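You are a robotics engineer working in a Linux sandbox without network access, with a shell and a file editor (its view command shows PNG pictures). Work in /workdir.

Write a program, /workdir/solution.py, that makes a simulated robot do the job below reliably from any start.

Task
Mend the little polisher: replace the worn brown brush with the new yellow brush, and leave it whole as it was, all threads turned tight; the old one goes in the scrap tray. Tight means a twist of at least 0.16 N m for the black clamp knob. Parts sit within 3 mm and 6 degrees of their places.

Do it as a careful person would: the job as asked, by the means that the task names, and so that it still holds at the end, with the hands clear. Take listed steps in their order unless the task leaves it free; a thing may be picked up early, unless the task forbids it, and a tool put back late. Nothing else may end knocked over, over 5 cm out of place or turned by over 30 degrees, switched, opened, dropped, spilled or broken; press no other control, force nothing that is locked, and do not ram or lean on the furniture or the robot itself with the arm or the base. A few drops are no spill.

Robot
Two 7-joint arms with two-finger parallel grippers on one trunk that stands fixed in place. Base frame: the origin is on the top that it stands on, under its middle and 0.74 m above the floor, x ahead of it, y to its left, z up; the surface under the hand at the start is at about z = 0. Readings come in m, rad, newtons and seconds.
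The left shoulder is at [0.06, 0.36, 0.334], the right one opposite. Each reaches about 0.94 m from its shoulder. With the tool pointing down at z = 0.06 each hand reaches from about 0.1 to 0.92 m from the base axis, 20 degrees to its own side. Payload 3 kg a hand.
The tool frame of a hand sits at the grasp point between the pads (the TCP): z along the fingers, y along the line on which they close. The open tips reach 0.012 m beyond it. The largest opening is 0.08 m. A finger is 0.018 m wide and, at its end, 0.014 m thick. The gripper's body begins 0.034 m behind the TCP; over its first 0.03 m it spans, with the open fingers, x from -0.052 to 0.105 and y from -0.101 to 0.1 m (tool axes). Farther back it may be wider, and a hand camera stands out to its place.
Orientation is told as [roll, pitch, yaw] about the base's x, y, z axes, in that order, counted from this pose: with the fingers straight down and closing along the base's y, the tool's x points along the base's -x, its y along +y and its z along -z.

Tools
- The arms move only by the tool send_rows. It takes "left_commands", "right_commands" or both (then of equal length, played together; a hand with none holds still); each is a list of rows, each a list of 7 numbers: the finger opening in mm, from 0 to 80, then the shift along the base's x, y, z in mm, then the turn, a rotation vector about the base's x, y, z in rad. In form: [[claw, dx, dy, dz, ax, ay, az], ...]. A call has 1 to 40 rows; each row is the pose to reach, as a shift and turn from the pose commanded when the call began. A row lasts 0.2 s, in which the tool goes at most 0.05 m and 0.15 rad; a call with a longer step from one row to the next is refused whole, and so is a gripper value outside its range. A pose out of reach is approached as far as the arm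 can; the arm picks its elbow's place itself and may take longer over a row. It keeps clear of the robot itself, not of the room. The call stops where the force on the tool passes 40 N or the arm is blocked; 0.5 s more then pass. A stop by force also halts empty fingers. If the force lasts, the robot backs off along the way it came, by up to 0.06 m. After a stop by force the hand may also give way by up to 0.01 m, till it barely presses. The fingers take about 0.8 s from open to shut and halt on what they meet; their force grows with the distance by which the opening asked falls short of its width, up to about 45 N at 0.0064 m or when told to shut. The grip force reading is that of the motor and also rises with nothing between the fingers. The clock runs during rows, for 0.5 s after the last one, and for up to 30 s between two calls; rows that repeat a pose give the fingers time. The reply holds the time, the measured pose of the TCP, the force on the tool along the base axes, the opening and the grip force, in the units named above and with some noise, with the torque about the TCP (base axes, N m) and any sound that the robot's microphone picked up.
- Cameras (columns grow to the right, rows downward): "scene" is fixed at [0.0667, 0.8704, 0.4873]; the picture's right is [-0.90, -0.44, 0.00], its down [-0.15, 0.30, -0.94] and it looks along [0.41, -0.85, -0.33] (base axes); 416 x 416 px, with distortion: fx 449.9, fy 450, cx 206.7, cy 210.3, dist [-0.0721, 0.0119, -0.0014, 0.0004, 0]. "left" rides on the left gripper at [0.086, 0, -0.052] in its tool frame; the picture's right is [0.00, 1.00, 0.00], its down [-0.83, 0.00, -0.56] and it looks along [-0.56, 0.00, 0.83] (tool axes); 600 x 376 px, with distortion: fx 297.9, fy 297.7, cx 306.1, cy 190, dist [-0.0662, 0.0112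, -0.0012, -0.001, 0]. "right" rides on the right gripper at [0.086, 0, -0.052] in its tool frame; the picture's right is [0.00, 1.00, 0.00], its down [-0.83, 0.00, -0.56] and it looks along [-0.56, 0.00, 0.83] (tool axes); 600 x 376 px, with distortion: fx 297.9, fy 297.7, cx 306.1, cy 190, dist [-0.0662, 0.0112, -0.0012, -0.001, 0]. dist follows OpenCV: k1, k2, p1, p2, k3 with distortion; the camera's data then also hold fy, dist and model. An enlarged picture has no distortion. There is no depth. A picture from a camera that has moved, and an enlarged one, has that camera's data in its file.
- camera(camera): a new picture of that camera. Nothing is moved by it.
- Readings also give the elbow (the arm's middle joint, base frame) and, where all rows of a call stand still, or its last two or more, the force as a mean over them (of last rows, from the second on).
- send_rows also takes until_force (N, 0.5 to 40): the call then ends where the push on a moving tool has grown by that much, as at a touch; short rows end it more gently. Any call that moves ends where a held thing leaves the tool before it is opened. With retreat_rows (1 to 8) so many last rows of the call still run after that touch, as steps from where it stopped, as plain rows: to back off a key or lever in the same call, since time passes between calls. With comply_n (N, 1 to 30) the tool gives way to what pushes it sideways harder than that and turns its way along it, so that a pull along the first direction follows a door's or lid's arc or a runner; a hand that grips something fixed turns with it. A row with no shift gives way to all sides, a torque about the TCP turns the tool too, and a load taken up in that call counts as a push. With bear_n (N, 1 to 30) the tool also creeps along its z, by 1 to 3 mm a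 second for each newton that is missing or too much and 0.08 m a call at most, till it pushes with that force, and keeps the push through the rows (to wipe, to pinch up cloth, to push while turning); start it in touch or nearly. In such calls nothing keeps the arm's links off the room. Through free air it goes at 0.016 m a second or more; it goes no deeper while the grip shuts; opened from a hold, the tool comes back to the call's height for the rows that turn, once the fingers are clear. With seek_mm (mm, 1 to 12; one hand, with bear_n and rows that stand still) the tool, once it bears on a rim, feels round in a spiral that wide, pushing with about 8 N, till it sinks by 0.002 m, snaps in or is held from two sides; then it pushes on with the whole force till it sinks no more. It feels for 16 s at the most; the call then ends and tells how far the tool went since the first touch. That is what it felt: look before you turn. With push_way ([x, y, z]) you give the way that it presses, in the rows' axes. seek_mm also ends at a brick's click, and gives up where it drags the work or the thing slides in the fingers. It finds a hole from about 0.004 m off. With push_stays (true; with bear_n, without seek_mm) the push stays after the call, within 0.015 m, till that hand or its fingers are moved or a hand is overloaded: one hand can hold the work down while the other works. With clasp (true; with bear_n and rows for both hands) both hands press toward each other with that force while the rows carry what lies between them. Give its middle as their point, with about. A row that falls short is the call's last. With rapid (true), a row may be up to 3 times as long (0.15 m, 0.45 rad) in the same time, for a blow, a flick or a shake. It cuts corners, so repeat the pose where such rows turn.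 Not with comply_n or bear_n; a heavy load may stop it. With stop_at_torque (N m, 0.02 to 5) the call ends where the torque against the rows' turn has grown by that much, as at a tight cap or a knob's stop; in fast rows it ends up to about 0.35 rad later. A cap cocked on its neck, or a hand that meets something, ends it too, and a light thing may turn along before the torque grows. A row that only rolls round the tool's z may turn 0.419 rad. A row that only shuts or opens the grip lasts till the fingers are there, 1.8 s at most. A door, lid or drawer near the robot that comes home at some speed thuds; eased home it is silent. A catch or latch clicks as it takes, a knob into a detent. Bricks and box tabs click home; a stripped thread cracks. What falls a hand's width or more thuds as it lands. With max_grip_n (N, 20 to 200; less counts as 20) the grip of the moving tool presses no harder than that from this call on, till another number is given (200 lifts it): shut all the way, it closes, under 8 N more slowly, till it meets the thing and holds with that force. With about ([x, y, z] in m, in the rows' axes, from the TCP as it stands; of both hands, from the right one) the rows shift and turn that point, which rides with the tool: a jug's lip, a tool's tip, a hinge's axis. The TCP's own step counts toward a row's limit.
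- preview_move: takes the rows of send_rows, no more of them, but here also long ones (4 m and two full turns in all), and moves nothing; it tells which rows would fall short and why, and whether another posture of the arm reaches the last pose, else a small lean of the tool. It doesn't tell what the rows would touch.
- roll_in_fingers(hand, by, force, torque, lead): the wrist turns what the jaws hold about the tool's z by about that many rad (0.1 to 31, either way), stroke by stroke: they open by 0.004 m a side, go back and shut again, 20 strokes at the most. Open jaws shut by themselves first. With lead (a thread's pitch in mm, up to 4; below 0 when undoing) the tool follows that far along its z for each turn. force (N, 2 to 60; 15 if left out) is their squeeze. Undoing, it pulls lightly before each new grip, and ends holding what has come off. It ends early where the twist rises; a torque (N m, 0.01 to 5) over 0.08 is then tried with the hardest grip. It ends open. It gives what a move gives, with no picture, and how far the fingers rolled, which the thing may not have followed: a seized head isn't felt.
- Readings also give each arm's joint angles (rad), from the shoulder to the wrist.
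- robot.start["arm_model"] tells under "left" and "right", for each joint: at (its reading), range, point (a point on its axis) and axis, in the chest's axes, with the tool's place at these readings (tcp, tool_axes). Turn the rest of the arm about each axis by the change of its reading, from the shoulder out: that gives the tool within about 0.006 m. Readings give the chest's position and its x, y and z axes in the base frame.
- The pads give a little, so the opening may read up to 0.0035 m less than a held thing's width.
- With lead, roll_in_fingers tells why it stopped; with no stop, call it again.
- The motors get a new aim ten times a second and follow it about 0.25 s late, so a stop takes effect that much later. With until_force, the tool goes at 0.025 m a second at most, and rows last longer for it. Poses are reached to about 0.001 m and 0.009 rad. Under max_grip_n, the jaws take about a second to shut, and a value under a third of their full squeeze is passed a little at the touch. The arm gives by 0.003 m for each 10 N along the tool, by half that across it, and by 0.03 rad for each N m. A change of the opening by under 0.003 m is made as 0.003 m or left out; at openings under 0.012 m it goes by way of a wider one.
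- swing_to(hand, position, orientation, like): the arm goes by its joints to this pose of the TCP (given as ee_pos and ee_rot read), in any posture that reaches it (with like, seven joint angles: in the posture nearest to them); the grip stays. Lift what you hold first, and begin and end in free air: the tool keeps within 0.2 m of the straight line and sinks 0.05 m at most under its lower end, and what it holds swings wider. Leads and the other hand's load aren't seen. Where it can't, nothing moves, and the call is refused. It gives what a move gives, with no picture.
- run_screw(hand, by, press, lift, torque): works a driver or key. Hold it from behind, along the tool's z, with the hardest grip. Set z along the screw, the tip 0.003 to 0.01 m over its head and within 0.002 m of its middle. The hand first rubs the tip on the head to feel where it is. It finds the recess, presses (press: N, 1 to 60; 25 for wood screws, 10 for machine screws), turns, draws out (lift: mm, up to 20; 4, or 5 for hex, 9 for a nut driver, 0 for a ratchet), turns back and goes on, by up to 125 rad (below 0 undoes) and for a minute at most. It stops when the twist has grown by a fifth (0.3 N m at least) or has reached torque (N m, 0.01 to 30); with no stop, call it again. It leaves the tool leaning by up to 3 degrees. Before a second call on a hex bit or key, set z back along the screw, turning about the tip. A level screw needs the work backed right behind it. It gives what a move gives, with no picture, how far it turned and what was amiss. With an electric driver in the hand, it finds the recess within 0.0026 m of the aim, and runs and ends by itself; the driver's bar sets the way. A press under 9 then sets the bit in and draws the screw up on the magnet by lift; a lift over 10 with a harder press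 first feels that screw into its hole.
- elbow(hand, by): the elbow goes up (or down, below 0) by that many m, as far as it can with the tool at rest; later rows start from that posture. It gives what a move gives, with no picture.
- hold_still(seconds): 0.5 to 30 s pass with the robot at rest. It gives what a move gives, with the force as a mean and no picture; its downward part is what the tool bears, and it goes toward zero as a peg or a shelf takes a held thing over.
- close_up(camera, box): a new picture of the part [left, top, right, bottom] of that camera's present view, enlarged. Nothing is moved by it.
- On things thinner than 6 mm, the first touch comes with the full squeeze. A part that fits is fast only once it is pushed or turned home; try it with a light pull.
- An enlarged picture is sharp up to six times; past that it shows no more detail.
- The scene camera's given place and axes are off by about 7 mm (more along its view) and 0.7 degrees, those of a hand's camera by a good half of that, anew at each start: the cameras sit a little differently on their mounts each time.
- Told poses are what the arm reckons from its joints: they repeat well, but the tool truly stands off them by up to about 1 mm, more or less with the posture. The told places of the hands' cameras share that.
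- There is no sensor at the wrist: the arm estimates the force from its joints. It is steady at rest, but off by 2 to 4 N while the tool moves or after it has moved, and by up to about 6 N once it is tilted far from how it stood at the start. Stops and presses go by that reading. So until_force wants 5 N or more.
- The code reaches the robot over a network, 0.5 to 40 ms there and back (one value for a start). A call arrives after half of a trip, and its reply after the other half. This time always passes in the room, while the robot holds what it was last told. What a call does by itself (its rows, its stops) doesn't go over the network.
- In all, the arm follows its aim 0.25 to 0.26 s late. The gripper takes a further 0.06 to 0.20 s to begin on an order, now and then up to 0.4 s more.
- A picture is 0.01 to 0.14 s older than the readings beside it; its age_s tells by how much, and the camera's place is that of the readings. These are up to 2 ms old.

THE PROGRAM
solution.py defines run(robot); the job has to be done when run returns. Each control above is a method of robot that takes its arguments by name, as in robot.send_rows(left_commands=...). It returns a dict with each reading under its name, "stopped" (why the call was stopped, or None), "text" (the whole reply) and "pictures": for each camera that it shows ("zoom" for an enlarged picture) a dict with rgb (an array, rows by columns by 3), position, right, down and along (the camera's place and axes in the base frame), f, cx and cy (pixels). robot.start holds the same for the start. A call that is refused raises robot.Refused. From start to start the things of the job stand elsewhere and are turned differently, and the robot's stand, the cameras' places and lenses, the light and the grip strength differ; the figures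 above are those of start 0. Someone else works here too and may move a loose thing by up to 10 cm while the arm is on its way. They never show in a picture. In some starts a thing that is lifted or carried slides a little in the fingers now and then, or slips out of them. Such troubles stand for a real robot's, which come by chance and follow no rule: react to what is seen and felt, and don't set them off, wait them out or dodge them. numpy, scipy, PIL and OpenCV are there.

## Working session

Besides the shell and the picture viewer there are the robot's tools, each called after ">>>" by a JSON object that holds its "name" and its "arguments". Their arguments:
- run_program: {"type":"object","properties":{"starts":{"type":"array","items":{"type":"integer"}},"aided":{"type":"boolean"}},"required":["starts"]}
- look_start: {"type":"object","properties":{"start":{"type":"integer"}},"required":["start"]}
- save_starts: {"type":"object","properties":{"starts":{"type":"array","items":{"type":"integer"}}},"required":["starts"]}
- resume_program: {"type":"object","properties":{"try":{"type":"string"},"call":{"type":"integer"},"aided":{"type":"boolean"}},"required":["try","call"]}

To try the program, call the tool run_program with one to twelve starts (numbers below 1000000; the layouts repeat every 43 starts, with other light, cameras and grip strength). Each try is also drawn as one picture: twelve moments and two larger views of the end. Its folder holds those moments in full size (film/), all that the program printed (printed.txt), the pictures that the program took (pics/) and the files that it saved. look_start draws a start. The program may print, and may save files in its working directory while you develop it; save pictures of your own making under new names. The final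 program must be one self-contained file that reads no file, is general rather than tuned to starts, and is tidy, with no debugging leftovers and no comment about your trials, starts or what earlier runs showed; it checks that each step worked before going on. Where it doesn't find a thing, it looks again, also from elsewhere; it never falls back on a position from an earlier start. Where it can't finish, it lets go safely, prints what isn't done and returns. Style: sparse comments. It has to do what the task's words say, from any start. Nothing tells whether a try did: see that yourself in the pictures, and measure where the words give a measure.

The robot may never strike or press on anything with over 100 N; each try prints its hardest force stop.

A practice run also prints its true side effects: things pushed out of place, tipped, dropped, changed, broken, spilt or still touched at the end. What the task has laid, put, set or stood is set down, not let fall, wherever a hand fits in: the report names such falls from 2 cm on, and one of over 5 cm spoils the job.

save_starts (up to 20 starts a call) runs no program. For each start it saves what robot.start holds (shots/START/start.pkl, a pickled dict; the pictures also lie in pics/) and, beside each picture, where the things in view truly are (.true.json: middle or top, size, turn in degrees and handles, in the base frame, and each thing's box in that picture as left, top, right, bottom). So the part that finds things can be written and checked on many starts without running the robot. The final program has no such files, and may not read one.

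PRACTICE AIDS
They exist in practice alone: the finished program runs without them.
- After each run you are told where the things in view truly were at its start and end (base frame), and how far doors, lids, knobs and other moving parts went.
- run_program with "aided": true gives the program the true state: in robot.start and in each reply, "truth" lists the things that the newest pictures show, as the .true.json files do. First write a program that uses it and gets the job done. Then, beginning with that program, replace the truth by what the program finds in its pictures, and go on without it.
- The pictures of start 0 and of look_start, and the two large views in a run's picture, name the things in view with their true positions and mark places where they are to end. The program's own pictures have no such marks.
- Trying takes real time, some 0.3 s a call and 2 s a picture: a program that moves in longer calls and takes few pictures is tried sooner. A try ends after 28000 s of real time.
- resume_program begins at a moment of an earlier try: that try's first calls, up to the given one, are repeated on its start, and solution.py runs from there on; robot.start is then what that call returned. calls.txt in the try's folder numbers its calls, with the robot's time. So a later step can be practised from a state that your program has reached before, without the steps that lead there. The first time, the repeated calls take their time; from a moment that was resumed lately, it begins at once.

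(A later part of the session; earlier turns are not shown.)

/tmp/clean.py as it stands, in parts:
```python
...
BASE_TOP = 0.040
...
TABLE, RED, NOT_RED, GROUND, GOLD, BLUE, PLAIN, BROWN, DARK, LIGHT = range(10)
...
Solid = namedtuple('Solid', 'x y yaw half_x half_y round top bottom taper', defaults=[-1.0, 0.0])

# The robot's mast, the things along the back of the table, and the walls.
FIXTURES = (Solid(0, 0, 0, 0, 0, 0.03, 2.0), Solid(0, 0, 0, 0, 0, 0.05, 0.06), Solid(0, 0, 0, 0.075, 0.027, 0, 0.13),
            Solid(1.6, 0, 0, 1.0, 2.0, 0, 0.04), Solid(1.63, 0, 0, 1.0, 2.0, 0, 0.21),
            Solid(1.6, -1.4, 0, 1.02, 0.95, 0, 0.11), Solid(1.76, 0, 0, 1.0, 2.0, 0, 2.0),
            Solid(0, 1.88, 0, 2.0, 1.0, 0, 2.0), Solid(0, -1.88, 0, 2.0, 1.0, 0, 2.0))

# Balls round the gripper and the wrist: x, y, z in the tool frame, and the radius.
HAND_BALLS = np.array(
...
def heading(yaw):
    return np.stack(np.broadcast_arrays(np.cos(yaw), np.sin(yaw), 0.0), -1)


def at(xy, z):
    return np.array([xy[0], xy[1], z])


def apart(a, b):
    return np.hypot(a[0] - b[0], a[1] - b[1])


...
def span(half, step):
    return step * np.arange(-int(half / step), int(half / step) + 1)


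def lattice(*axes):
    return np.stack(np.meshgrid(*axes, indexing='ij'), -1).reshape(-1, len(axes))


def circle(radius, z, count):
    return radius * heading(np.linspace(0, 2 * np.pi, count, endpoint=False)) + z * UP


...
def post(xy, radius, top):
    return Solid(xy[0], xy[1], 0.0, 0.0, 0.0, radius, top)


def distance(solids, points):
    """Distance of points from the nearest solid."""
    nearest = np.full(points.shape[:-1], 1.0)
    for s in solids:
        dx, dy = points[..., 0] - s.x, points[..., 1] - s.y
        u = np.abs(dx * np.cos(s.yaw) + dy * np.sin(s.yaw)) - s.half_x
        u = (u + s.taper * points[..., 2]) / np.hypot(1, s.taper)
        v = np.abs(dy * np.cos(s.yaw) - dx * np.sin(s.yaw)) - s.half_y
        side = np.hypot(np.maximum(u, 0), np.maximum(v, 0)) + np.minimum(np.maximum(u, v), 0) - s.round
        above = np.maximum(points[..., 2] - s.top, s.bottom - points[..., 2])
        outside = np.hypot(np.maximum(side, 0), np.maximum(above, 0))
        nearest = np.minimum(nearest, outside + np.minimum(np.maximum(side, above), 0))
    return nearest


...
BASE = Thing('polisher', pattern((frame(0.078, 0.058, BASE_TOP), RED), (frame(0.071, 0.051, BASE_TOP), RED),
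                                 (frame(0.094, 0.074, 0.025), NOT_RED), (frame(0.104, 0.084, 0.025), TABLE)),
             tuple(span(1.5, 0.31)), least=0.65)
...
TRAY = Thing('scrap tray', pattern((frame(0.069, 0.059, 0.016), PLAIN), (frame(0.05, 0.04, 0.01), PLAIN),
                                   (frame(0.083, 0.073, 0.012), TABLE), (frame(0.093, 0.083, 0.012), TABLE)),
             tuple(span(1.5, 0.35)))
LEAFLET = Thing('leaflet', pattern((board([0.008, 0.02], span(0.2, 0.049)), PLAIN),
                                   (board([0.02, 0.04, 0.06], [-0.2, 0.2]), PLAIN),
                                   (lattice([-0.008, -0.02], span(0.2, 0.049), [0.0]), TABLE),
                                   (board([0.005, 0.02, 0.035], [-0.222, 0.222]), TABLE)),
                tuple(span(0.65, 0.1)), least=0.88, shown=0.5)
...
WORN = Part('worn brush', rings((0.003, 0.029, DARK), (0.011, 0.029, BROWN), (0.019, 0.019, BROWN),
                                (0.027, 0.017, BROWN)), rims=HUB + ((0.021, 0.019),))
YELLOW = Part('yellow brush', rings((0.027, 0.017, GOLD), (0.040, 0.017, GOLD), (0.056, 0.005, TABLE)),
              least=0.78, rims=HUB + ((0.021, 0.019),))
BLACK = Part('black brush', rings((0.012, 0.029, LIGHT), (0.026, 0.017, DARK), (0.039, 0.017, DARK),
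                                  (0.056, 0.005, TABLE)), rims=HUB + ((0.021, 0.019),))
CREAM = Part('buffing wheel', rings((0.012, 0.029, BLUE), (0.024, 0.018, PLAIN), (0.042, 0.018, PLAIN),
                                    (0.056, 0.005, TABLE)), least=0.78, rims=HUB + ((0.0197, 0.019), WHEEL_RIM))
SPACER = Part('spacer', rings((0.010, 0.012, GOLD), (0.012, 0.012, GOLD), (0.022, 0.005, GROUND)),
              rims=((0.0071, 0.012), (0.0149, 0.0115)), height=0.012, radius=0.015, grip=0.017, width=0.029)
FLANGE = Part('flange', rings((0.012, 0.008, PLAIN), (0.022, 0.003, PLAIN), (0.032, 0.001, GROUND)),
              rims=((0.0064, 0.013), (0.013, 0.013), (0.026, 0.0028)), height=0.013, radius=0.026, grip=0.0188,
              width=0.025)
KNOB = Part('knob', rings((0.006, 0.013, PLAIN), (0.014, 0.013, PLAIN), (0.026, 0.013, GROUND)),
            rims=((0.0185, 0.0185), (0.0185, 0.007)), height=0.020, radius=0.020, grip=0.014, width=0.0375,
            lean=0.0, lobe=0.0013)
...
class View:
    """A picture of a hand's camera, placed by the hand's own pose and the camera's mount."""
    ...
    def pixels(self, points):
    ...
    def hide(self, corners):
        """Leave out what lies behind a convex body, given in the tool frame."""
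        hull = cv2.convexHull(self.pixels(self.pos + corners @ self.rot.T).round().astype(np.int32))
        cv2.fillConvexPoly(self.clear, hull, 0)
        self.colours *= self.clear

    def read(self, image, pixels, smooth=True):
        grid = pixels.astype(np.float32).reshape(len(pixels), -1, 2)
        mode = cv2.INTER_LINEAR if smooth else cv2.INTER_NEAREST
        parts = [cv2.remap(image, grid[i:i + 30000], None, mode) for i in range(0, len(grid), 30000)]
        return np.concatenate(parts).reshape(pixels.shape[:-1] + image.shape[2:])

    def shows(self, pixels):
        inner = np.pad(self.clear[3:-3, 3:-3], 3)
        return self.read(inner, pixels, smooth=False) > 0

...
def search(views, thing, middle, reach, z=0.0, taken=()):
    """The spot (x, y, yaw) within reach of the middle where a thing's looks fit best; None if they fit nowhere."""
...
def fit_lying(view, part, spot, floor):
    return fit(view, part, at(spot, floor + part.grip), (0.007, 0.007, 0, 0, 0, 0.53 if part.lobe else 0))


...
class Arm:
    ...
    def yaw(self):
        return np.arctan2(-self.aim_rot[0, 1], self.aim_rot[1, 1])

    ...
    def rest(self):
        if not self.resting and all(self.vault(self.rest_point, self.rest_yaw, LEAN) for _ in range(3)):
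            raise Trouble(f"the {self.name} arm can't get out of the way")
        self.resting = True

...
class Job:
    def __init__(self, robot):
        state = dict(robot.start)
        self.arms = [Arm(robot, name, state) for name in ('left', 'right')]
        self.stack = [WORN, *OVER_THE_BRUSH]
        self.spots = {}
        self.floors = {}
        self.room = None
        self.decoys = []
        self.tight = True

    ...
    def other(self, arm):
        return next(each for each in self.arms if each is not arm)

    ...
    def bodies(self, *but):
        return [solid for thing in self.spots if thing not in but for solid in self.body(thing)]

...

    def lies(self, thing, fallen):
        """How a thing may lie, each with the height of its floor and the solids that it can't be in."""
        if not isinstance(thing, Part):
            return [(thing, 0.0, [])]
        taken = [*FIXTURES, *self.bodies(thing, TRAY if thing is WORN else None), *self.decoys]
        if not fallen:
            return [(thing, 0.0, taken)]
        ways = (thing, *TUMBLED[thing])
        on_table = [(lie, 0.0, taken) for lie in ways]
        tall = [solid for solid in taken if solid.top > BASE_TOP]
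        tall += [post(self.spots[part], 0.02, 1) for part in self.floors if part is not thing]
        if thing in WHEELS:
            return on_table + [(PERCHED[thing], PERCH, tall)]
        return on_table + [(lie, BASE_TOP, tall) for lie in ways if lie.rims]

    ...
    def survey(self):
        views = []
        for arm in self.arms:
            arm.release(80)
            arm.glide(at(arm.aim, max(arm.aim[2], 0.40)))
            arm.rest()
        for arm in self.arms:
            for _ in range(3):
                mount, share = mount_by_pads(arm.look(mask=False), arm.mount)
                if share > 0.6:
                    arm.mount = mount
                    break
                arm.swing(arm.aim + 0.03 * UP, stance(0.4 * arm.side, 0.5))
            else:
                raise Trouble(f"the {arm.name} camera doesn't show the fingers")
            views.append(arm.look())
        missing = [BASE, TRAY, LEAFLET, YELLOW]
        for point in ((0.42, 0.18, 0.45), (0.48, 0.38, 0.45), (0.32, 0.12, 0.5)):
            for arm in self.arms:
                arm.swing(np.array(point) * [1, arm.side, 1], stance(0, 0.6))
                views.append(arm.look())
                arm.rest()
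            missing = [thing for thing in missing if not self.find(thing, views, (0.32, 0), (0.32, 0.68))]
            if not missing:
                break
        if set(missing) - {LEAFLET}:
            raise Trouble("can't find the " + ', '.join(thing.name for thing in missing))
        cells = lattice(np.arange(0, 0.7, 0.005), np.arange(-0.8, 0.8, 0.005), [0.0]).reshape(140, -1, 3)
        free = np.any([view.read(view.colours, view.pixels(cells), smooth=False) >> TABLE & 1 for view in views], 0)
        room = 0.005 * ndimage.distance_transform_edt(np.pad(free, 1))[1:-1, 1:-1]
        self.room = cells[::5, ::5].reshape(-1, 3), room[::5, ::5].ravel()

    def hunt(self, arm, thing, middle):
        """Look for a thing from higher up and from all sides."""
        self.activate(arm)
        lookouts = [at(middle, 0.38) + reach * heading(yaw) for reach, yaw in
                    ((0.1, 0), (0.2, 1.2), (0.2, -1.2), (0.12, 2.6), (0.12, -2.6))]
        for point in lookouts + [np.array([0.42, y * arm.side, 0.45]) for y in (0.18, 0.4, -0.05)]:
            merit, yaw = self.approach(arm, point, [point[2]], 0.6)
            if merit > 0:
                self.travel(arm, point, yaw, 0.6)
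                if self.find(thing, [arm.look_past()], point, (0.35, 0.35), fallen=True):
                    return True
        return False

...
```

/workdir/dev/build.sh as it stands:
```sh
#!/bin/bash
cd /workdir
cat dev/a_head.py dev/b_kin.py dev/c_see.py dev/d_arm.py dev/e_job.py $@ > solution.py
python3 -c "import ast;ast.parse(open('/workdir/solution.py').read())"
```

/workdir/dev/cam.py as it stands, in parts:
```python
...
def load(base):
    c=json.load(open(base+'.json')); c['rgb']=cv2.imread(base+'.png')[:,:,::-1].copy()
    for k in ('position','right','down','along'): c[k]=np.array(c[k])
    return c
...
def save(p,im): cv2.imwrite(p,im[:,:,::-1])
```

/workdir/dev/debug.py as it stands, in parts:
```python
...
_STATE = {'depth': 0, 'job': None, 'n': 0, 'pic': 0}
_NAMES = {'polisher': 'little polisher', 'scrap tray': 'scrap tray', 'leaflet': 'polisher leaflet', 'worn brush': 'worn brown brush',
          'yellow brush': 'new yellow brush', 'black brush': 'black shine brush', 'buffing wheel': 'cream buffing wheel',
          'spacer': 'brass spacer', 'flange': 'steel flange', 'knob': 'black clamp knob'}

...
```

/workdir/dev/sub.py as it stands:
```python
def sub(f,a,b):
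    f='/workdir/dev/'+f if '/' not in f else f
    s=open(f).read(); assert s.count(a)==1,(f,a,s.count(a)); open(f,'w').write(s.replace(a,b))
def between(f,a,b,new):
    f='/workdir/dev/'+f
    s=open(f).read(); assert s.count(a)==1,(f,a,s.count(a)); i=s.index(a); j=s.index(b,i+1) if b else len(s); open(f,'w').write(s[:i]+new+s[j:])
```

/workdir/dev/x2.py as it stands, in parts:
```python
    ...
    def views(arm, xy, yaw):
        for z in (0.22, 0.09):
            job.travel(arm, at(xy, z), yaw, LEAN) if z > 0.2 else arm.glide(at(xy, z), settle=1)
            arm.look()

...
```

View /tmp/m.png

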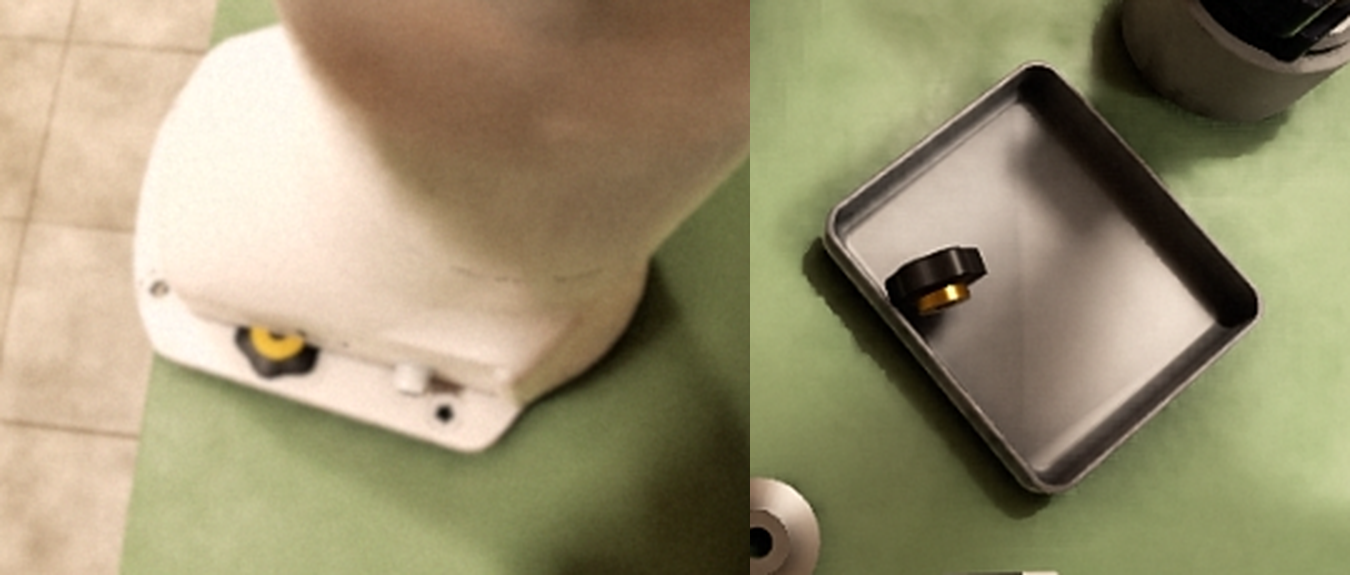

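```bash
cd /workdir; cat dev/fake.py; cat dev/sub.py; grep -n "FIXTURES" dev/*_*.py | grep -v good_
```

```text
"""Kinematic stand-in: runs the planning of the whole job without physics or vision."""
import sys,pickle,json,glob,collections,multiprocessing as mp
exec(open('/tmp/clean.py').read())
NM={'little polisher':BASE,'scrap tray':TRAY,'polisher leaflet':LEAFLET,'new yellow brush':YELLOW}
def layout(n):
    out={}
    for k in (n,n+43,n+86):
        for f in glob.glob(f'/workdir/shots/{k}/pics/*.true.json'):
            d=json.load(open(f))
            for t in (d if isinstance(d,list) else d.get('things',d)):
                if t['name'] in NM:
                    c=t.get('centre',t.get('top')); out[NM[t['name']]]=np.array([c[0],c[1],np.radians(t['yaw'])])
    if TRAY not in out: out[TRAY]=np.array([0.26,out[BASE][1]+0.25,1.57])
    if YELLOW not in out: out[YELLOW]=np.array([out[BASE][0],out[BASE][1]-0.2*np.sign(out[TRAY][1]-out[BASE][1]),0])
    if LEAFLET in out:
        x,y,a=out[LEAFLET]; a+=np.pi/2; out[LEAFLET]=np.r_[(np.array([x,y,0])-0.0965*heading(a))[:2],a]
    return out
def one(arg):
    n,seed=arg; rng=np.random.default_rng([n,seed])
    class R: pass
    r=R(); r.start=pickle.load(open(f'/workdir/shots/{n}/start.pkl','rb')); job=Job(r); st=job.arms[0].state; ev=collections.Counter(); notes=[]
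    def put(arm,p,Rm):
        q,sl=arm.chain.inverse(p[None],Rm[None])
        st[f'{arm.name}_ee_pos']=p; st[f'{arm.name}_ee_rot']=Rot.from_matrix(Rm@TOOL_DOWN).as_euler('xyz'); st[f'{arm.name}_joint angles']=q[0]; st[f'{arm.name}_elbow']=arm.chain.forward(q)[2][0,3]
        arm.aim,arm.aim_rot=p,Rm
    def follow(self,points,rots,settle=0,**o):
        self.resting=False
        q,sl=self.chain.inverse(points,rots); c,rad=self.chain.balls(q)
        room=(distance(job.solids(self),c[:,2:])-rad[2:]).min(1)
        if room[points[:,2]>0.21].min(initial=1)<-0.005: notes.append(f'HIT {self.name} {points[room.argmin()].round(2)} {room.min():.3f}')
        if sl.min()<-0.05:
            k=max((sl<-0.05).argmax()-1,0); notes.append(f'short {self.name} {points[k].round(2)}'); put(self,points[k],rots[k]); return 'fell short'
        put(self,points[-1],rots[-1]); ev['rows']+=len(points)
    def swing(self,p,Rm):
        if self.chain.inverse(p[None],Rm[None])[1][0]<0: notes.append(f'refused {self.name} {p.round(2)}'); return 'refused'
        self.resting=False; put(self,p,Rm); ev['swing' if apart(p,self.rest_point)>0.01 else 'rest']+=1
    def look(self,mask=True):
        v=View.__new__(View); v.picture=r.start['pictures'][self.name]; v.place(self.pos,self.rot,self.mount); v.clear=np.ones((376,600),np.uint8); v.colours=np.ones((376,600),np.uint16)
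        for sd in (-1,1):
            v.hide(lattice([-0.011,0.011],sd*(0.015+np.array([0,0.016])),[-0.008,0.012])); v.hide(np.r_[lattice([-0.011,0.011],sd*(0.015+np.array([0.006,0.018])),[-0.006]),lattice([-0.013,0.013],sd*(0.015+np.array([0.012,0.04])),[-0.035])])
        return v
    def grasp(self,part,lie=None): self.held,self.lie,self.level=part,part,self.lean; return True
    def feel(self,z,force,step=0.006):
        if self.glide(at(self.aim,z+(0.004 if step==0.002 else 0)),step=0.03): self.baulk(self.aim,self.yaw)
        return False
    Arm.follow,Arm.swing,Arm.look,Arm.grasp,Arm.feel=follow,swing,look,grasp,feel
    Arm.catch_tip=lambda s:True; Arm.fingers=lambda s,o:None; Arm.spin=lambda s,c,a:True; Arm.roll=lambda s,b,**o:('come off twist',0); Arm.in_fingers=lambda s:0.0; Arm.raise_elbow=lambda s:None
    def tighten(s,arm): s.tight=True
    moved=set()
    def locate(s,arm,part,mid):
        if seed and part in s.spots and part not in moved and s.stack[:1]!=[WORN] and part is not WORN and rng.random()<0.35:
            moved.add(part)
            for _ in range(50):
                p=s.spots[part]+rng.uniform(0.05,0.1)*heading(rng.uniform(0,6.3))
                if distance([*FIXTURES,*s.bodies(part),post((0.06,0.36),0.1,1),post((0.06,-0.36),0.1,1)],at(p,0))>part.radius+0.01 and p[0]>0.04: s.spots[part]=p; break
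    def survey(s):
        s.spots.update(layout(n)); s.floors[YELLOW]=0.0
        for a in s.arms: put(a,a.rest_point,stance(a.rest_yaw,LEAN)); a.resting=True
        cells=lattice(np.arange(0,0.7,0.025),np.arange(-0.8,0.8,0.025),[0.0]); s.room=cells,np.minimum(np.minimum(cells[:,0]+0.005,0.7-cells[:,0]),0.62-np.abs(cells[:,1]))
    def calibrate(s,arm):
        m,yaw=s.approach(arm,s.spots[BASE],(HIGH,0.275,0.215),LEAN,but=BASE); arm.calibrated=m>0
        if m>0: s.activate(arm); s.travel(arm,at(s.spots[BASE],0.34),yaw,LEAN)
        else: notes.append(f'uncal {arm.name}')
    _ch=CH
    def choose(s,part,goal):
        o=_ch(s,part,goal)
        if o[2] is not goal or o[1]!=part.lean: notes.append(f'relay {part.name} {s.spots.get(part,np.zeros(3))[:2].round(2)} lean {o[1]:.1f}')
        return o
    Job.tighten,Job.locate,Job.survey,Job.calibrate,Job.choose=tighten,locate,survey,calibrate,choose
    Job.measure_spindle=lambda s,v:True; Job.notice=lambda s,v:None; Job.find=lambda s,*a,**k:True; Job.measure_part=lambda s,v,p:p
    try: job.mend(); res='ok'
    except Trouble as e: res=f'FAIL {e} '+str({k.name:v[:2].round(2).tolist() for k,v in job.spots.items() if k.name in str(e) or k is BASE})
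    return n,seed,res,dict(ev),notes
CH=Job.choose
if __name__=='__main__':
    seeds=eval(sys.argv[1]); ns=eval(sys.argv[2]) if len(sys.argv)>2 else range(43)
    tot=collections.Counter()
    with mp.Pool(mp.cpu_count(),maxtasksperchild=1) as P:
        for n,seed,res,ev,notes in P.imap(one,[(n,s) for s in seeds for n in ns]):
            tot.update(ev); tot[res[:4]]+=1
            if notes or res!='ok': print(n,seed,res,'|',' ; '.join(list(dict.fromkeys(notes))[:3]),len(notes))
    print(dict(tot))
def sub(f,a,b):
    f='/workdir/dev/'+f if '/' not in f else f
    s=open(f).read(); assert s.count(a)==1,(f,a,s.count(a)); open(f,'w').write(s.replace(a,b))
def between(f,a,b,new):
    f='/workdir/dev/'+f
    s=open(f).read(); assert s.count(a)==1,(f,a,s.count(a)); i=s.index(a); j=s.index(b,i+1) if b else len(s); open(f,'w').write(s[:i]+new+s[j:])
dev/a_head.py:44:FIXTURES = (Solid(0, 0, 0, 0, 0, 0.03, 2.0), Solid(0, 0, 0, 0, 0, 0.05, 0.06), Solid(0, 0, 0, 0.075, 0.027, 0, 0.13),
dev/e_job.py:45:        solids = [*FIXTURES, *self.bodies(but)]
dev/e_job.py:58:        taken = [*FIXTURES, *self.bodies(thing, TRAY if thing is WORN else None), *self.decoys]
```

```bash
cd /workdir; cat > /tmp/wall.py <<'E'
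import pickle,glob,sys,json
import numpy as np
from PIL import Image
exec(open('/tmp/clean.py').read())
seen={}
cells = lattice(np.arange(0, 0.9, 0.005), np.arange(-0.8, 0.8, 0.005), [0.0]).reshape(180, -1, 3)
tiles=[]
for f in sorted(glob.glob('runs/0[3-6]*/views.pkl')):
    s=int(f.split('start')[1].split('/')[0]); 
    V=pickle.load(open(f,'rb'))
    V=[w for w in V if w['no'] in (2,4,5,6) and w['n']<30]
    if len(V)<4 or s in seen: continue
    seen[s]=1
    vs=[View(w['picture'], w['pos'], w['rot'], w['mount']) for w in V]
    free=np.any([v.read(v.colours, v.pixels(cells), smooth=False) >> TABLE & 1 for v in vs], 0)
    room = 0.005 * ndimage.distance_transform_edt(np.pad(free, 1))[1:-1, 1:-1]
    out=[]
    for r in (0.01,0.02,0.03):
        out.append(round(float((cells[...,0]+room)[room>r].max()),3))
    print(s, s%43, out, {14:.71,20:.71,26:.71,37:.66}.get(s%43,.76))
    tiles.append((free[::-1,::-1]*255).astype(np.uint8))
M=np.vstack([np.hstack(tiles[i:i+4]) for i in range(0,16,4)])
Image.fromarray(M).save('/tmp/m.png')
E
python3 /tmp/wall.py | paste - - - 
```

```text
200 28 [0.754, 0.74, 0.74] 0.76	201 29 [0.75, 0.731, 0.73] 0.76	202 30 [0.745, 0.745, 0.745] 0.76
203 31 [0.74, 0.74, 0.74] 0.76	204 32 [0.735, 0.735, 0.727] 0.76	205 33 [0.746, 0.745, 0.745] 0.76
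206 34 [0.75, 0.75, 0.737] 0.76	207 35 [0.745, 0.745, 0.744] 0.76	208 36 [0.735, 0.735, 0.732] 0.76
209 37 [0.689, 0.686, 0.684] 0.66	210 38 [0.74, 0.74, 0.737] 0.76	211 39 [0.73, 0.725, 0.725] 0.76
313 12 [0.735, 0.735, 0.734] 0.76	314 13 [0.74, 0.74, 0.74] 0.76	315 14 [0.734, 0.732, 0.732] 0.71
316 15 [0.739, 0.736, 0.735] 0.76	317 16 [0.75, 0.746, 0.737] 0.76	318 17 [0.74, 0.74, 0.735] 0.76
319 18 [0.75, 0.747, 0.745] 0.76	320 19 [0.749, 0.736, 0.73] 0.76	322 21 [0.755, 0.74, 0.74] 0.76
323 22 [0.749, 0.745, 0.737] 0.76	4301 1 [0.745, 0.742, 0.72] 0.76	4308 8 [0.745, 0.731, 0.73] 0.76
8606 6 [0.735, 0.731, 0.722] 0.76	8609 9 [0.75, 0.75, 0.75] 0.76	8610 10 [0.755, 0.755, 0.74] 0.76
8623 23 [0.74, 0.74, 0.74] 0.76	8624 24 [0.74, 0.74, 0.73] 0.76	8625 25 [0.755, 0.755, 0.755] 0.76
8626 26 [0.735, 0.735, 0.735] 0.71	8630 30 [0.745, 0.737, 0.727] 0.76	8635 35 [0.745, 0.741, 0.727] 0.76
8642 42 [0.731, 0.731, 0.727] 0.76	17206 6 [0.745, 0.745, 0.744] 0.76	17209 9 [0.745, 0.742, 0.742] 0.76
17210 10 [0.754, 0.75, 0.742] 0.76	17214 14 [0.734, 0.731, 0.727] 0.71	12928 28 [0.644, 0.64, 0.64] 0.76
17216 16 [0.745, 0.745, 0.745] 0.76	17220 20 [0.73, 0.73, 0.73] 0.71	17225 25 [0.74, 0.74, 0.74] 0.76
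```

View /tmp/m.png

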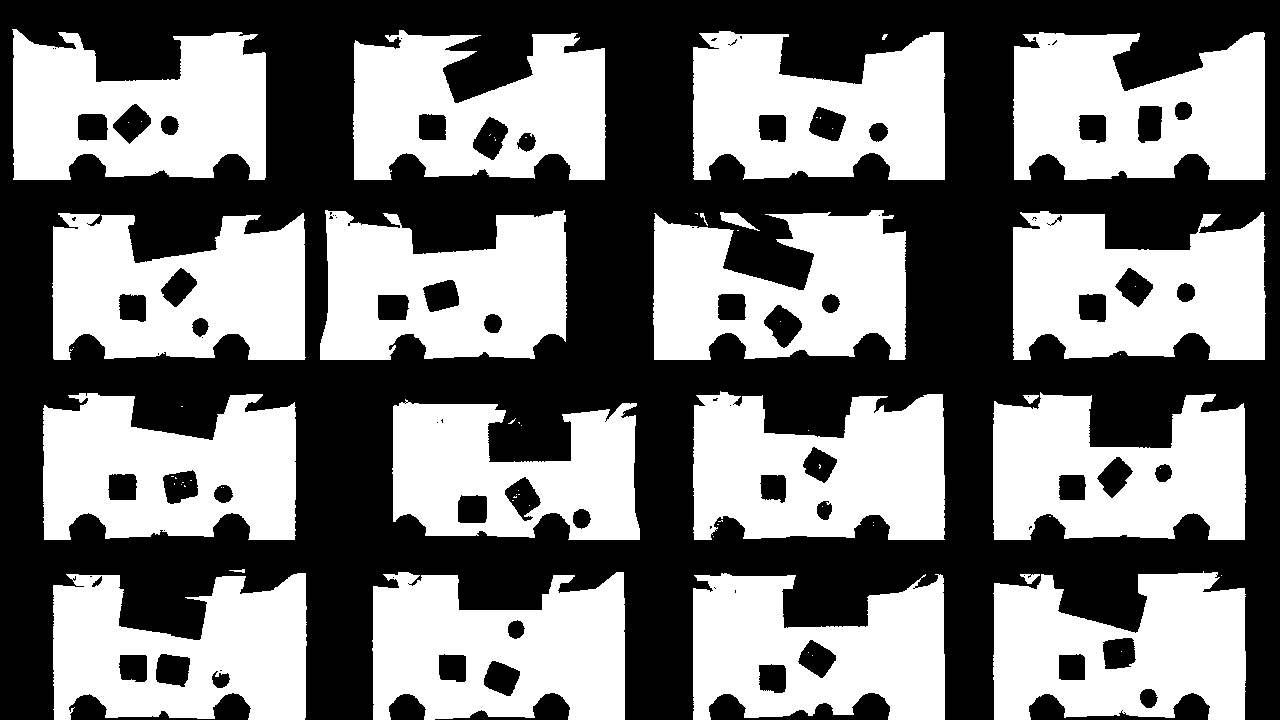

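```bash
cd /workdir; nproc; python3 - <<'E'
exec(open('dev/sub.py').read())
between('a_head.py', "# The robot's mast, the things along", "# Balls round the gripper", '''MAST = (Solid(0, 0, 0, 0, 0, 0.03, 2.0), Solid(0, 0, 0, 0, 0, 0.05, 0.06), Solid(0, 0, 0, 0.075, 0.027, 0, 0.13))

''')
sub('a_head.py', '''def distance(solids, points):''', '''def beyond(limit, yaw, top):
    """Everything up to this height that lies farther than the limit toward yaw."""
    return Solid(*(limit + 1) * heading(yaw)[:2], yaw, 1.0, 2.0, 0, top)


def surroundings(back, left, right):
    """From the table's edges: the things along its back, the floor beside it, and the walls."""
    return [beyond(back - 0.145, 0, 0.04), beyond(back - 0.115, 0, 0.21), beyond(back + 0.01, 0, 2.0),
            Solid(back, right, 0, 0.165, 0.25, 0, 0.11), beyond(0.1, np.pi, 0.0),
            beyond(left, np.pi / 2, 0.0), beyond(-right, -np.pi / 2, 0.0),
            beyond(0.88, np.pi / 2, 2.0), beyond(0.88, -np.pi / 2, 2.0)]


def distance(solids, points):''')
E
python3 - <<'E'
import pickle,glob
import numpy as np
exec(open('/tmp/clean.py').read())
cells = lattice(np.arange(-0.2, 0.9, 0.005), np.arange(-0.95, 0.95, 0.005), [0.0]).reshape(220, -1, 3)
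seen={}
for f in sorted(glob.glob('runs/0[3-6]*/views.pkl')):
    s=int(f.split('start')[1].split('/')[0]); 
    V=pickle.load(open(f,'rb'))
    T=V[-1]['truth'] if V else {}
    V=[w for w in V if w['no'] in (2,4,5,6) and w['n']<30]
    if len(V)<4 or s in seen: continue
    seen[s]=1
    vs=[View(w['picture'], w['pos'], w['rot'], w['mount']) for w in V]
    free=np.any([v.read(v.colours, v.pixels(cells), smooth=False) >> TABLE & 1 for v in vs], 0)
    room = 0.005 * ndimage.distance_transform_edt(np.pad(free, 1))[1:-1, 1:-1]
    m=room>0.02
    b=T.get('shoelace box',{})
    print(s, 'x',round((cells[...,0]-room)[m].min(),3),round((cells[...,0]+room)[m].max(),3),'y',round((cells[...,1]-room)[m].min(),3),round((cells[...,1]+room)[m].max(),3),'tray',T.get('scrap tray',{}).get('top',[0,0])[:2], b.get('centre'),b.get('size'), [(w['arm'][0],w['pos'].round(2).tolist()) for w in V] if s==12928 else '')
E
```

```text
2
200 x -0.085 0.74 y -0.535 0.735 tray [0, 0] [0.7, -0.38, 0.05] [0.045, 0.02, 0.1] 
201 x -0.08 0.731 y -0.632 0.635 tray [0, 0] None None 
202 x -0.081 0.745 y -0.73 0.535 tray [0, 0] None None 
203 x -0.085 0.74 y -0.731 0.535 tray [0, 0] None None 
204 x -0.081 0.735 y -0.731 0.536 tray [0, 0] None None 
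205 x -0.08 0.745 y -0.437 0.827 tray [0, 0] [0.7, -0.28, 0.05] [0.045, 0.02, 0.1] 
206 x -0.08 0.75 y -0.535 0.735 tray [0, 0] [0.7, -0.38, 0.05] [0.045, 0.02, 0.1] 
207 x -0.08 0.745 y -0.732 0.535 tray [0, 0] [0.7, -0.58, 0.05] [0.045, 0.02, 0.1] 
208 x -0.085 0.735 y -0.685 0.585 tray [0, 0] None None 
209 x -0.185 0.686 y -0.826 0.436 tray [0, 0] [0.6, -0.68, 0.05] [0.045, 0.02, 0.1] 
210 x -0.08 0.74 y -0.73 0.535 tray [0, 0] None None 
211 x -0.085 0.725 y -0.635 0.635 tray [0.26, 0.235] [0.7, -0.48, 0.05] [0.045, 0.02, 0.1] 
313 x -0.085 0.735 y -0.74 0.535 tray [0, 0] None None 
314 x -0.08 0.74 y -0.73 0.537 tray [0, 0] None None 
315 x -0.131 0.732 y -0.73 0.535 tray [0, 0] [0.65, -0.58, 0.05] [0.045, 0.02, 0.1] 
316 x -0.08 0.736 y -0.635 0.635 tray [0, 0] None None 
317 x -0.085 0.746 y -0.735 0.536 tray [0, 0] [0.7, -0.58, 0.05] [0.045, 0.02, 0.1] 
318 x -0.081 0.74 y -0.732 0.535 tray [0, 0] None None 
319 x -0.085 0.747 y -0.79 0.491 tray [0, 0] None None 
320 x -0.085 0.736 y -0.635 0.635 tray [0, 0] [0.7, -0.48, 0.05] [0.045, 0.02, 0.1] 
322 x -0.08 0.74 y -0.735 0.532 tray [0, 0] [0.7, -0.58, 0.05] [0.045, 0.02, 0.1] 
323 x -0.08 0.745 y -0.82 0.457 tray [0, 0] None None 
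4301 x -0.08 0.742 y -0.73 0.536 tray [0, 0] None None 
4308 x -0.081 0.731 y -0.735 0.535 tray [0, 0] None None 
8606 x -0.08 0.731 y -0.73 0.535 tray [0, 0] [0.7, -0.58, 0.05] [0.045, 0.02, 0.1] 
8609 x -0.08 0.75 y -0.63 0.635 tray [0, 0] [0.7, -0.48, 0.05] [0.045, 0.02, 0.1] 
8610 x -0.077 0.755 y -0.83 0.44 tray [0, 0] None None 
8623 x -0.085 0.74 y -0.81 0.44 tray [0, 0] [0.7, -0.68, 0.05] [0.045, 0.02, 0.1] 
8624 x -0.08 0.74 y -0.73 0.535 tray [0, 0] None None 
8625 x -0.08 0.755 y -0.83 0.436 tray [0, 0] None None 
8626 x -0.135 0.735 y -0.686 0.586 tray [0, 0] [0.65, -0.53, 0.05] [0.045, 0.02, 0.1] 
8630 x -0.081 0.737 y -0.735 0.535 tray [0, 0] None None 
8635 x -0.086 0.741 y -0.74 0.535 tray [0, 0] None None 
8642 x -0.08 0.731 y -0.73 0.535 tray [0, 0] None None 
17206 x -0.08 0.745 y -0.735 0.535 tray [0, 0] [0.7, -0.58, 0.05] [0.045, 0.02, 0.1] 
17209 x -0.08 0.742 y -0.635 0.632 tray [0.26, 0.235] None None 
17210 x -0.08 0.75 y -0.825 0.44 tray [0, 0] None None 
17214 x -0.13 0.731 y -0.731 0.532 tray [0, 0] [0.65, -0.58, 0.05] [0.045, 0.02, 0.1] 
12928 x -0.085 0.64 y -0.535 0.416 tray [0, 0] None None [('r', [0.12, -0.59, 0.42]), ('l', [0.37, 0.01, 0.09]), ('l', [0.36, 0.01, 0.22]), ('l', [0.36, 0.02, 0.09])]
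17216 x -0.082 0.745 y -0.732 0.535 tray [0, 0] None None 
17220 x -0.13 0.73 y -0.777 0.49 tray [0, 0] None None 
17225 x -0.08 0.74 y -0.822 0.436 tray [0, 0] [0.7, -0.68, 0.05] [0.045, 0.02, 0.1] 
```

```bash
cd /workdir; python3 - <<'E'
exec(open('dev/sub.py').read())
sub('a_head.py', '''    return [beyond(back - 0.145, 0, 0.04), beyond(back - 0.115, 0, 0.21), beyond(back + 0.01, 0, 2.0),
            Solid(back, right, 0, 0.165, 0.25, 0, 0.11), beyond(0.1, np.pi, 0.0),
            beyond(left, np.pi / 2, 0.0), beyond(-right, -np.pi / 2, 0.0),
            beyond(0.88, np.pi / 2, 2.0), beyond(0.88, -np.pi / 2, 2.0)]''',
'''    return [beyond(back - 0.145, 0, 0.04), beyond(back - 0.115, 0, 0.21),
            beyond(left, np.pi / 2, 0.0), beyond(-right, -np.pi / 2, 0.0), beyond(0.1, np.pi, 0.0),
            beyond(back + 0.01, 0, 2.0), beyond(0.88, np.pi / 2, 2.0), beyond(0.88, -np.pi / 2, 2.0)]''')
sub('a_head.py', "def surroundings(back, left, right):", "def table_ends(back, left, right):")
sub('a_head.py', '"""From the table\'s edges: the things along its back, the floor beside it, and the walls."""',
    '"""What lies at the table\'s edges: the things along its back, the drop at its sides, and the walls."""')
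sub('e_job.py', '''        self.room = None
''', '''        self.trunk = list(MAST)
        for x, y, _ in (arm.chain.shoulder for arm in self.arms):
            self.trunk += [post((x, y), 0.07, 0.14), post((x, y), 0.058, 0.4), Solid(x - 0.07, y, 0, 0.08, 0.1, 0, 0.04)]
        self.fixtures = self.trunk
        self.room = None
''')
between('e_job.py', '        solids = [*FIXTURES, *self.bodies(but)]', '    def lies(', '''        other = self.other(arm)
        return [*self.fixtures, *self.bodies(but), Solid(*other.chain.shoulder[:2], other.rest_yaw, 0, 0.07, 0.06, 0.75),
                Solid(*other.rest_point[:2], other.rest_yaw, 0.16, 0, 0.1, 0.75, 0.39)]

''')
sub('e_job.py', "taken = [*FIXTURES,", "taken = [*self.fixtures,")
sub('e_job.py', "(0.48, 0.38, 0.45), (0.32", "(0.44, 0.38, 0.45), (0.32")
sub('e_job.py', '''                arm.rest()
            missing = [thing''', '''                arm.rest()
            self.map_table(views)
            missing = [thing''')
between('e_job.py', "        cells = lattice(np.arange(0, 0.7, 0.005)", "    def hunt(", '''
    def map_table(self, views):
        """Note where the table ends, and how much room there is round each place on it."""
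        cells = lattice(np.arange(0, 0.8, 0.005), np.arange(-0.8, 0.8, 0.005), [0.0]).reshape(160, -1, 3)
        free = np.any([view.read(view.colours, view.pixels(cells), smooth=False) >> TABLE & 1 for view in views], 0)
        room = 0.005 * ndimage.distance_transform_edt(np.pad(free, 1))[1:-1, 1:-1]
        x, y, _ = cells[room > 0.02].T
        self.fixtures = self.trunk + table_ends(x.max(initial=0) + 0.02, y.max(initial=0) + 0.02, y.min(initial=0) - 0.02)
        self.room = cells[::5, ::5].reshape(-1, 3), room[::5, ::5].ravel()

''')
E
dev/build.sh; cp solution.py /tmp/clean.py; cat > /tmp/stat.py <<'E'
import pickle,glob,collections
import numpy as np
exec(open('/tmp/clean.py').read())
out=collections.defaultdict(list)
for f in sorted(glob.glob('runs/0[3-6]*/views.pkl')):
    V=pickle.load(open(f,'rb')); s=f.split('/')[1]
    rows=[]; tr=[]
    for w in V:
        k=w['truth'].get('black clamp knob'); t=w['truth'].get('scrap tray')
        if w['held'] or not k: continue
        v=View(w['picture'],w['pos'],w['rot'],w['mount']); L=v.rgb.mean(2)
        if k['centre'][2]<0.012 and k['tilt']==0:
            c=at(k['centre'],0); pi=v.pixels(c+np.r_[circle(0.006,0.018,16),circle(0.014,0.018,16)]); po=v.pixels(c+circle(0.027,0.013,16))
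            if v.shows(po).all():
                a=v.read(L,pi[None])[0]; b=v.read(L,po[None])[0]
                rows.append((np.median(a),np.median(b),np.mean(v.read(v.colours,pi[None],False)>>DARK&1)))
        wn=w['truth'].get('worn brown brush')
        if t and (not wn or wn['centre'][2]>0.05):
            c=at(t.get('top',t.get('centre')),0.004); p=v.pixels(c+lattice(span(0.045,0.015),span(0.045,0.015),[0]))
            if v.shows(p).all(): tr.append((np.median(v.read(L,p[None])),np.mean(v.read(v.colours,p[None],False)>>LIGHT&1)))
    if rows and tr:
        r=np.array(rows); t=np.array(tr); q=r[:,0]/r[:,1]
        print(s[4:], 'knob L',np.percentile(r[:,0],[10,50,90]).round(),'ratio',np.percentile(q,[50,90,100]).round(2),'dark',np.percentile(r[:,2],[10,50]).round(2),'tray L',np.percentile(t[:,0],[0,50]).round(),'light',np.percentile(t[:,1],[0,50]).round(2))
E
python3 /tmp/stat.py | head -40
```

```text
start200 knob L [16. 27. 40.] ratio [0.28 0.39 0.39] dark [0.68 0.89] tray L [ 17. 106.] light [0.43 1.  ]
start201 knob L [14. 17. 21.] ratio [0.2  0.27 0.27] dark [0.9  0.92] tray L [120. 140.] light [1. 1.]
start202 knob L [11. 18. 20.] ratio [0.21 0.22 0.22] dark [0.91 0.94] tray L [101. 117.] light [1. 1.]
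start203 knob L [22. 37. 55.] ratio [0.43 0.5  0.59] dark [0.49 0.73] tray L [ 94. 115.] light [0.94 1.  ]
start204 knob L [14. 17. 20.] ratio [0.22 0.25 0.26] dark [0.91 0.92] tray L [80. 96.] light [1. 1.]
start205 knob L [ 6. 16. 44.] ratio [0.19 0.43 0.49] dark [0.62 0.95] tray L [ 55. 115.] light [0.61 1.  ]
start206 knob L [12. 23. 54.] ratio [0.33 0.71 0.72] dark [0.46 0.84] tray L [ 88. 101.] light [0.57 1.  ]
start207 knob L [38. 65. 79.] ratio [0.48 0.73 0.85] dark [0.04 0.27] tray L [ 15. 115.] light [0.45 1.  ]
start208 knob L [16. 20. 31.] ratio [0.25 0.31 0.31] dark [0.75 0.91] tray L [107. 136.] light [1. 1.]
start209 knob L [13. 20. 35.] ratio [0.23 0.38 0.38] dark [0.72 0.92] tray L [ 80. 112.] light [0.76 0.98]
start210 knob L [16. 26. 80.] ratio [0.29 0.7  2.76] dark [0.25 0.91] tray L [ 93. 107.] light [1. 1.]
start211 knob L [24. 29. 36.] ratio [0.28 0.31 0.44] dark [0.59 0.84] tray L [122. 137.] light [0.71 1.  ]
start202 knob L [11. 17. 19.] ratio [0.2  0.22 0.22] dark [0.92 0.94] tray L [101. 116.] light [1. 1.]
start211 knob L [22. 31. 33.] ratio [0.28 0.32 0.47] dark [0.56 0.81] tray L [122. 143.] light [0.86 1.  ]
start313 knob L [16. 22. 23.] ratio [0.24 0.26 0.28] dark [0.93 0.98] tray L [ 81. 111.] light [0.67 1.  ]
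start314 knob L [22. 24. 46.] ratio [0.22 0.37 0.38] dark [0.52 0.69] tray L [105. 114.] light [1. 1.]
start315 knob L [15. 21. 26.] ratio [0.28 0.31 0.31] dark [0.88 0.94] tray L [110. 151.] light [1. 1.]
start316 knob L [11. 17. 21.] ratio [0.2  0.22 0.23] dark [0.94 1.  ] tray L [104. 112.] light [0.76 1.  ]
start317 knob L [16. 20. 23.] ratio [0.2  0.24 0.3 ] dark [0.98 1.  ] tray L [ 97. 121.] light [0.96 1.  ]
start318 knob L [14. 21. 26.] ratio [0.27 0.42 0.66] dark [0.83 0.97] tray L [ 91. 115.] light [1. 1.]
start319 knob L [19. 22. 28.] ratio [0.2  0.25 0.27] dark [0.88 0.91] tray L [ 91. 113.] light [0.8 1. ]
start320 knob L [14. 27. 32.] ratio [0.25 0.29 0.29] dark [0.78 0.91] tray L [129. 167.] light [0.86 1.  ]
start322 knob L [14. 34. 56.] ratio [0.56 0.92 1.21] dark [0.39 0.69] tray L [ 96. 107.] light [1. 1.]
start323 knob L [23. 27. 31.] ratio [0.25 0.3  0.3 ] dark [0.72 0.91] tray L [107. 132.] light [1. 1.]
start4301 knob L [12. 14. 16.] ratio [0.18 0.2  0.2 ] dark [1. 1.] tray L [ 90. 102.] light [1. 1.]
start4308 knob L [15. 26. 26.] ratio [0.25 0.28 0.28] dark [0.84 0.88] tray L [108. 117.] light [1. 1.]
start4301 knob L [14. 16. 16.] ratio [0.19 0.2  0.2 ] dark [1. 1.] tray L [90. 98.] light [1. 1.]
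start4308 knob L [17. 24. 26.] ratio [0.25 0.26 0.27] dark [0.84 0.88] tray L [111. 118.] light [1. 1.]
start8606 knob L [13. 19. 22.] ratio [0.19 0.23 0.24] dark [0.82 1.  ] tray L [112. 114.] light [0.96 1.  ]
start8609 knob L [ 7. 11. 24.] ratio [0.22 0.25 0.27] dark [0.94 0.97] tray L [122. 150.] light [1. 1.]
start8610 knob L [22. 39. 81.] ratio [0.28 0.58 0.58] dark [0.12 0.62] tray L [ 74. 118.] light [0.73 1.  ]
start8623 knob L [15. 22. 26.] ratio [0.23 0.29 0.32] dark [0.82 0.94] tray L [ 92. 113.] light [1. 1.]
start8624 knob L [ 8. 14. 18.] ratio [0.23 0.28 0.29] dark [0.94 1.  ] tray L [81. 98.] light [0.65 1.  ]
start8625 knob L [13. 32. 71.] ratio [0.27 0.53 0.54] dark [0.09 0.78] tray L [ 80. 120.] light [0.78 1.  ]
start8626 knob L [17. 23. 77.] ratio [0.37 0.84 0.99] dark [0.27 0.92] tray L [103. 120.] light [0.86 1.  ]
start8630 knob L [10. 14. 15.] ratio [0.19 0.27 0.44] dark [0.91 1.  ] tray L [88. 92.] light [0.98 1.  ]
start8635 knob L [32. 50. 81.] ratio [0.4  0.65 0.88] dark [0.12 0.44] tray L [103. 115.] light [0.61 1.  ]
start8642 knob L [17. 21. 25.] ratio [0.21 0.23 0.25] dark [0.91 0.91] tray L [ 84. 125.] light [0.67 1.  ]
start17206 knob L [13. 15. 16.] ratio [0.2  0.23 0.23] dark [0.92 0.95] tray L [ 83. 105.] light [1. 1.]
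start17209 knob L [21. 26. 29.] ratio [0.23 0.26 0.31] dark [0.88 0.91] tray L [136. 156.] light [1. 1.]
```

```bash
cd /workdir; cat > dev/fp.py <<'E'
"""Offline: wide searches for small fallen parts in stored views; lists true and false matches."""
import pickle,glob,collections,sys,json,multiprocessing as mp
import numpy as np
from PIL import Image
exec(open('/tmp/clean.py').read())
NM={'little polisher':BASE,'scrap tray':TRAY,'polisher leaflet':LEAFLET,'new yellow brush':YELLOW,'worn brown brush':WORN,'black shine brush':BLACK,
    'cream buffing wheel':CREAM,'brass spacer':SPACER,'steel flange':FLANGE,'black clamp knob':KNOB}
def view_of(w):
    v=View(w['picture'],w['pos'],w['rot'],w['mount']); pad=w['width']/2
    for side in (-1,1):
        v.hide(lattice([-0.011, 0.011], side * (pad + np.array([0, 0.016])), [-0.008, 0.012]))
        v.hide(np.r_[lattice([-0.011, 0.011], side * (pad + np.array([0.006, 0.018])), [-0.006]), lattice([-0.013, 0.013], side * (pad + np.array([0.012, 0.04])), [-0.035])])
    return v
def job_of(V):
    class R: pass
    r=R(); r.start=pickle.load(open('/workdir/shots/0/start.pkl','rb')); job=Job(r)
    job.map_table([view_of(w) for w in V if w['no'] in (2,4,5,6)]); return job
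def set_state(job,T):
    job.spots,job.floors,job.stack={}, {}, []
    for n,t in T.items():
        if n not in NM: continue
        th=NM[n]; c=t.get('centre',t.get('top')); a=np.radians(t['yaw'])
        if th is LEAFLET: a+=np.pi/2; job.spots[th]=np.r_[(at(c,0)-0.0965*heading(a))[:2],a]
        elif not isinstance(th,Part): job.spots[th]=np.array([c[0],c[1],a])
        elif c[2]<0.05: job.spots[th]=np.array([c[0],c[1],0]); job.floors[th]=0.0
    job.stack=[YELLOW]
def one(f):
    V=pickle.load(open(f,'rb')); out=[]
    if len([w for w in V if w['no'] in (2,4,5,6) and w['n']<30])<4: return out
    job=job_of(V); rng=np.random.default_rng(1)
    for w in V:
        if w['held'] or w['no']<7 or w['pos'][2]<0.2 or (w['pos'][2]<0.36 and rng.random()>SHARE): continue
        v=view_of(w)
        for part in PARTS:
            set_state(job,w['truth'])
            if not all(k in job.spots for k in (BASE,TRAY)): continue
            t=w['truth'].get([k for k in NM if NM[k] is part][0]); c=np.array(t['centre']) if t else np.array([9,9,9])
            job.spots.pop(part,None); job.floors.pop(part,None)
            out+=probe(job,v,w,part,c,f)
    return out
def probe(job,v,w,part,c,f):
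    out=[]
    for k,(lie,floor,taken) in enumerate(job.lies(part,True)):
        spot=search([v],lie,w['pos'],(0.35,0.35),floor,taken)
        if spot is None or floor==BASE_TOP: continue
        pts,bits=lie.looks; world=at(spot,floor)+Rot.from_euler('z',spot[2]).apply(pts); px=v.pixels(world); ok=v.shows(px)
        col=v.read(v.rgb,px[None])[0]; ring=(bits==1<<GROUND)|(bits==1<<TABLE)
        a,b=np.median(col[~ring&ok],0),np.median(col[ring&ok],0)
        share=fit_lying(v,lie,spot,floor)[1] if lie.rims else -1
        u=v.pixels(at(spot,0.01)).astype(int)+40
        out.append(dict(f=f.split('/')[1],no=w['no'],part=part.name,k=k,true=apart(spot,c)<0.015 and c[2]<0.05,spot=spot,a=a,b=b,share=share,h=v.eye[2],
                        crop=np.pad(w['picture']['rgb'],((40,40),(40,40),(0,0)))[u[1]-40:u[1]+40,u[0]-40:u[0]+40]))
    return out
SHARE,PARTS=0.15,(KNOB,SPACER,FLANGE)
if __name__=='__main__':
    fs=sorted(glob.glob(sys.argv[1]))
    with mp.Pool(2) as P: R=sum(P.map(one,fs,1),[])
    pickle.dump(R,open('/tmp/fp.pkl','wb')); print(collections.Counter((r['part'],r['k'],r['true']) for r in R))
E
time timeout 570 python3 dev/fp.py 'runs/0[4-6][16]_*/views.pkl'
```

```text
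Counter({('knob', 2, np.True_): 61, ('knob', 0, np.True_): 56, ('knob', 0, np.False_): 54, ('flange', 0, np.True_): 21, ('flange', 1, np.True_): 21, ('flange', 0, np.False_): 7, ('flange', 1, np.False_): 7, ('knob', 2, np.False_): 4, ('spacer', 1, np.True_): 2, ('spacer', 0, np.True_): 1, ('spacer', 1, np.False_): 1, ('knob', 1, np.True_): 1})
real	3m51.966s
user	6m15.935s
sys	0m32.380s
```

```bash
cd /workdir; cat > /tmp/show.py <<'E'
import pickle,numpy as np
from PIL import Image,ImageDraw
R=pickle.load(open('/tmp/fp.pkl','rb'))
for r in R: r['d']=np.linalg.norm(np.log(r['a']+4)-np.log(r['b']+4))
import collections
G=collections.defaultdict(list)
for r in R: G[r['part'],r['k'],bool(r['true'])].append(r)
for k in sorted(G):
    g=G[k]; print(k,len(g),'d',np.percentile([r['d'] for r in g],[0,10,50,90,100]).round(2),'share',np.percentile([r['share'] for r in g],[0,10,50,90,100]).round(2))
F=[r for r in R if not r['true'] and r['crop'].shape[:2]==(80,80)]
F.sort(key=lambda r:(r['part'],r['k'],-r['d']))
M=Image.new('RGB',(100*13,100*((len(F)+12)//13)))
for i,r in enumerate(F):
    im=Image.fromarray((255*(r['crop']/255.)**0.7).astype(np.uint8)).resize((100,100)); d=ImageDraw.Draw(im)
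    d.text((1,0),f"{r['part'][:2]}{r['k']} d{r['d']:.2f} s{r['share']:.2f}",fill=(255,255,0)); d.text((1,88),f"{r['spot'][0]:.2f},{r['spot'][1]:.2f}",fill=(255,255,0)); M.paste(im,(100*(i%13),100*(i//13)))
M.save('/tmp/m.png')
E
python3 /tmp/show.py
```

```text
('flange', 0, False) 7 d [0.06 0.11 0.53 0.72 0.89] share [0.1  0.16 0.22 0.25 0.25]
('flange', 0, True) 21 d [0.21 0.23 0.43 0.63 0.96] share [0.24 0.6  0.89 0.96 0.99]
('flange', 1, False) 7 d [0.06 0.11 0.53 0.72 0.89] share [0.1  0.15 0.2  0.31 0.34]
('flange', 1, True) 21 d [0.21 0.23 0.43 0.63 0.96] share [0.38 0.47 0.6  0.76 1.  ]
('knob', 0, False) 54 d [0.03 0.08 0.44 2.62 4.58] share [0.16 0.2  0.3  0.41 0.49]
('knob', 0, True) 56 d [0.57 1.18 2.28 2.61 3.06] share [0.25 0.58 0.73 0.85 0.91]
('knob', 1, True) 1 d [1.89 1.89 1.89 1.89 1.89] share [0.61 0.61 0.61 0.61 0.61]
('knob', 2, False) 4 d [0.11 0.13 0.41 1.94 2.48] share [-1. -1. -1. -1. -1.]
('knob', 2, True) 61 d [0.66 1.32 2.46 2.86 3.41] share [-1. -1. -1. -1. -1.]
('spacer', 0, True) 1 d [0.8 0.8 0.8 0.8 0.8] share [0.76 0.76 0.76 0.76 0.76]
('spacer', 1, False) 1 d [0.46 0.46 0.46 0.46 0.46] share [-1. -1. -1. -1. -1.]
('spacer', 1, True) 2 d [0.86 0.98 1.47 1.97 2.09] share [-1. -1. -1. -1. -1.]
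```

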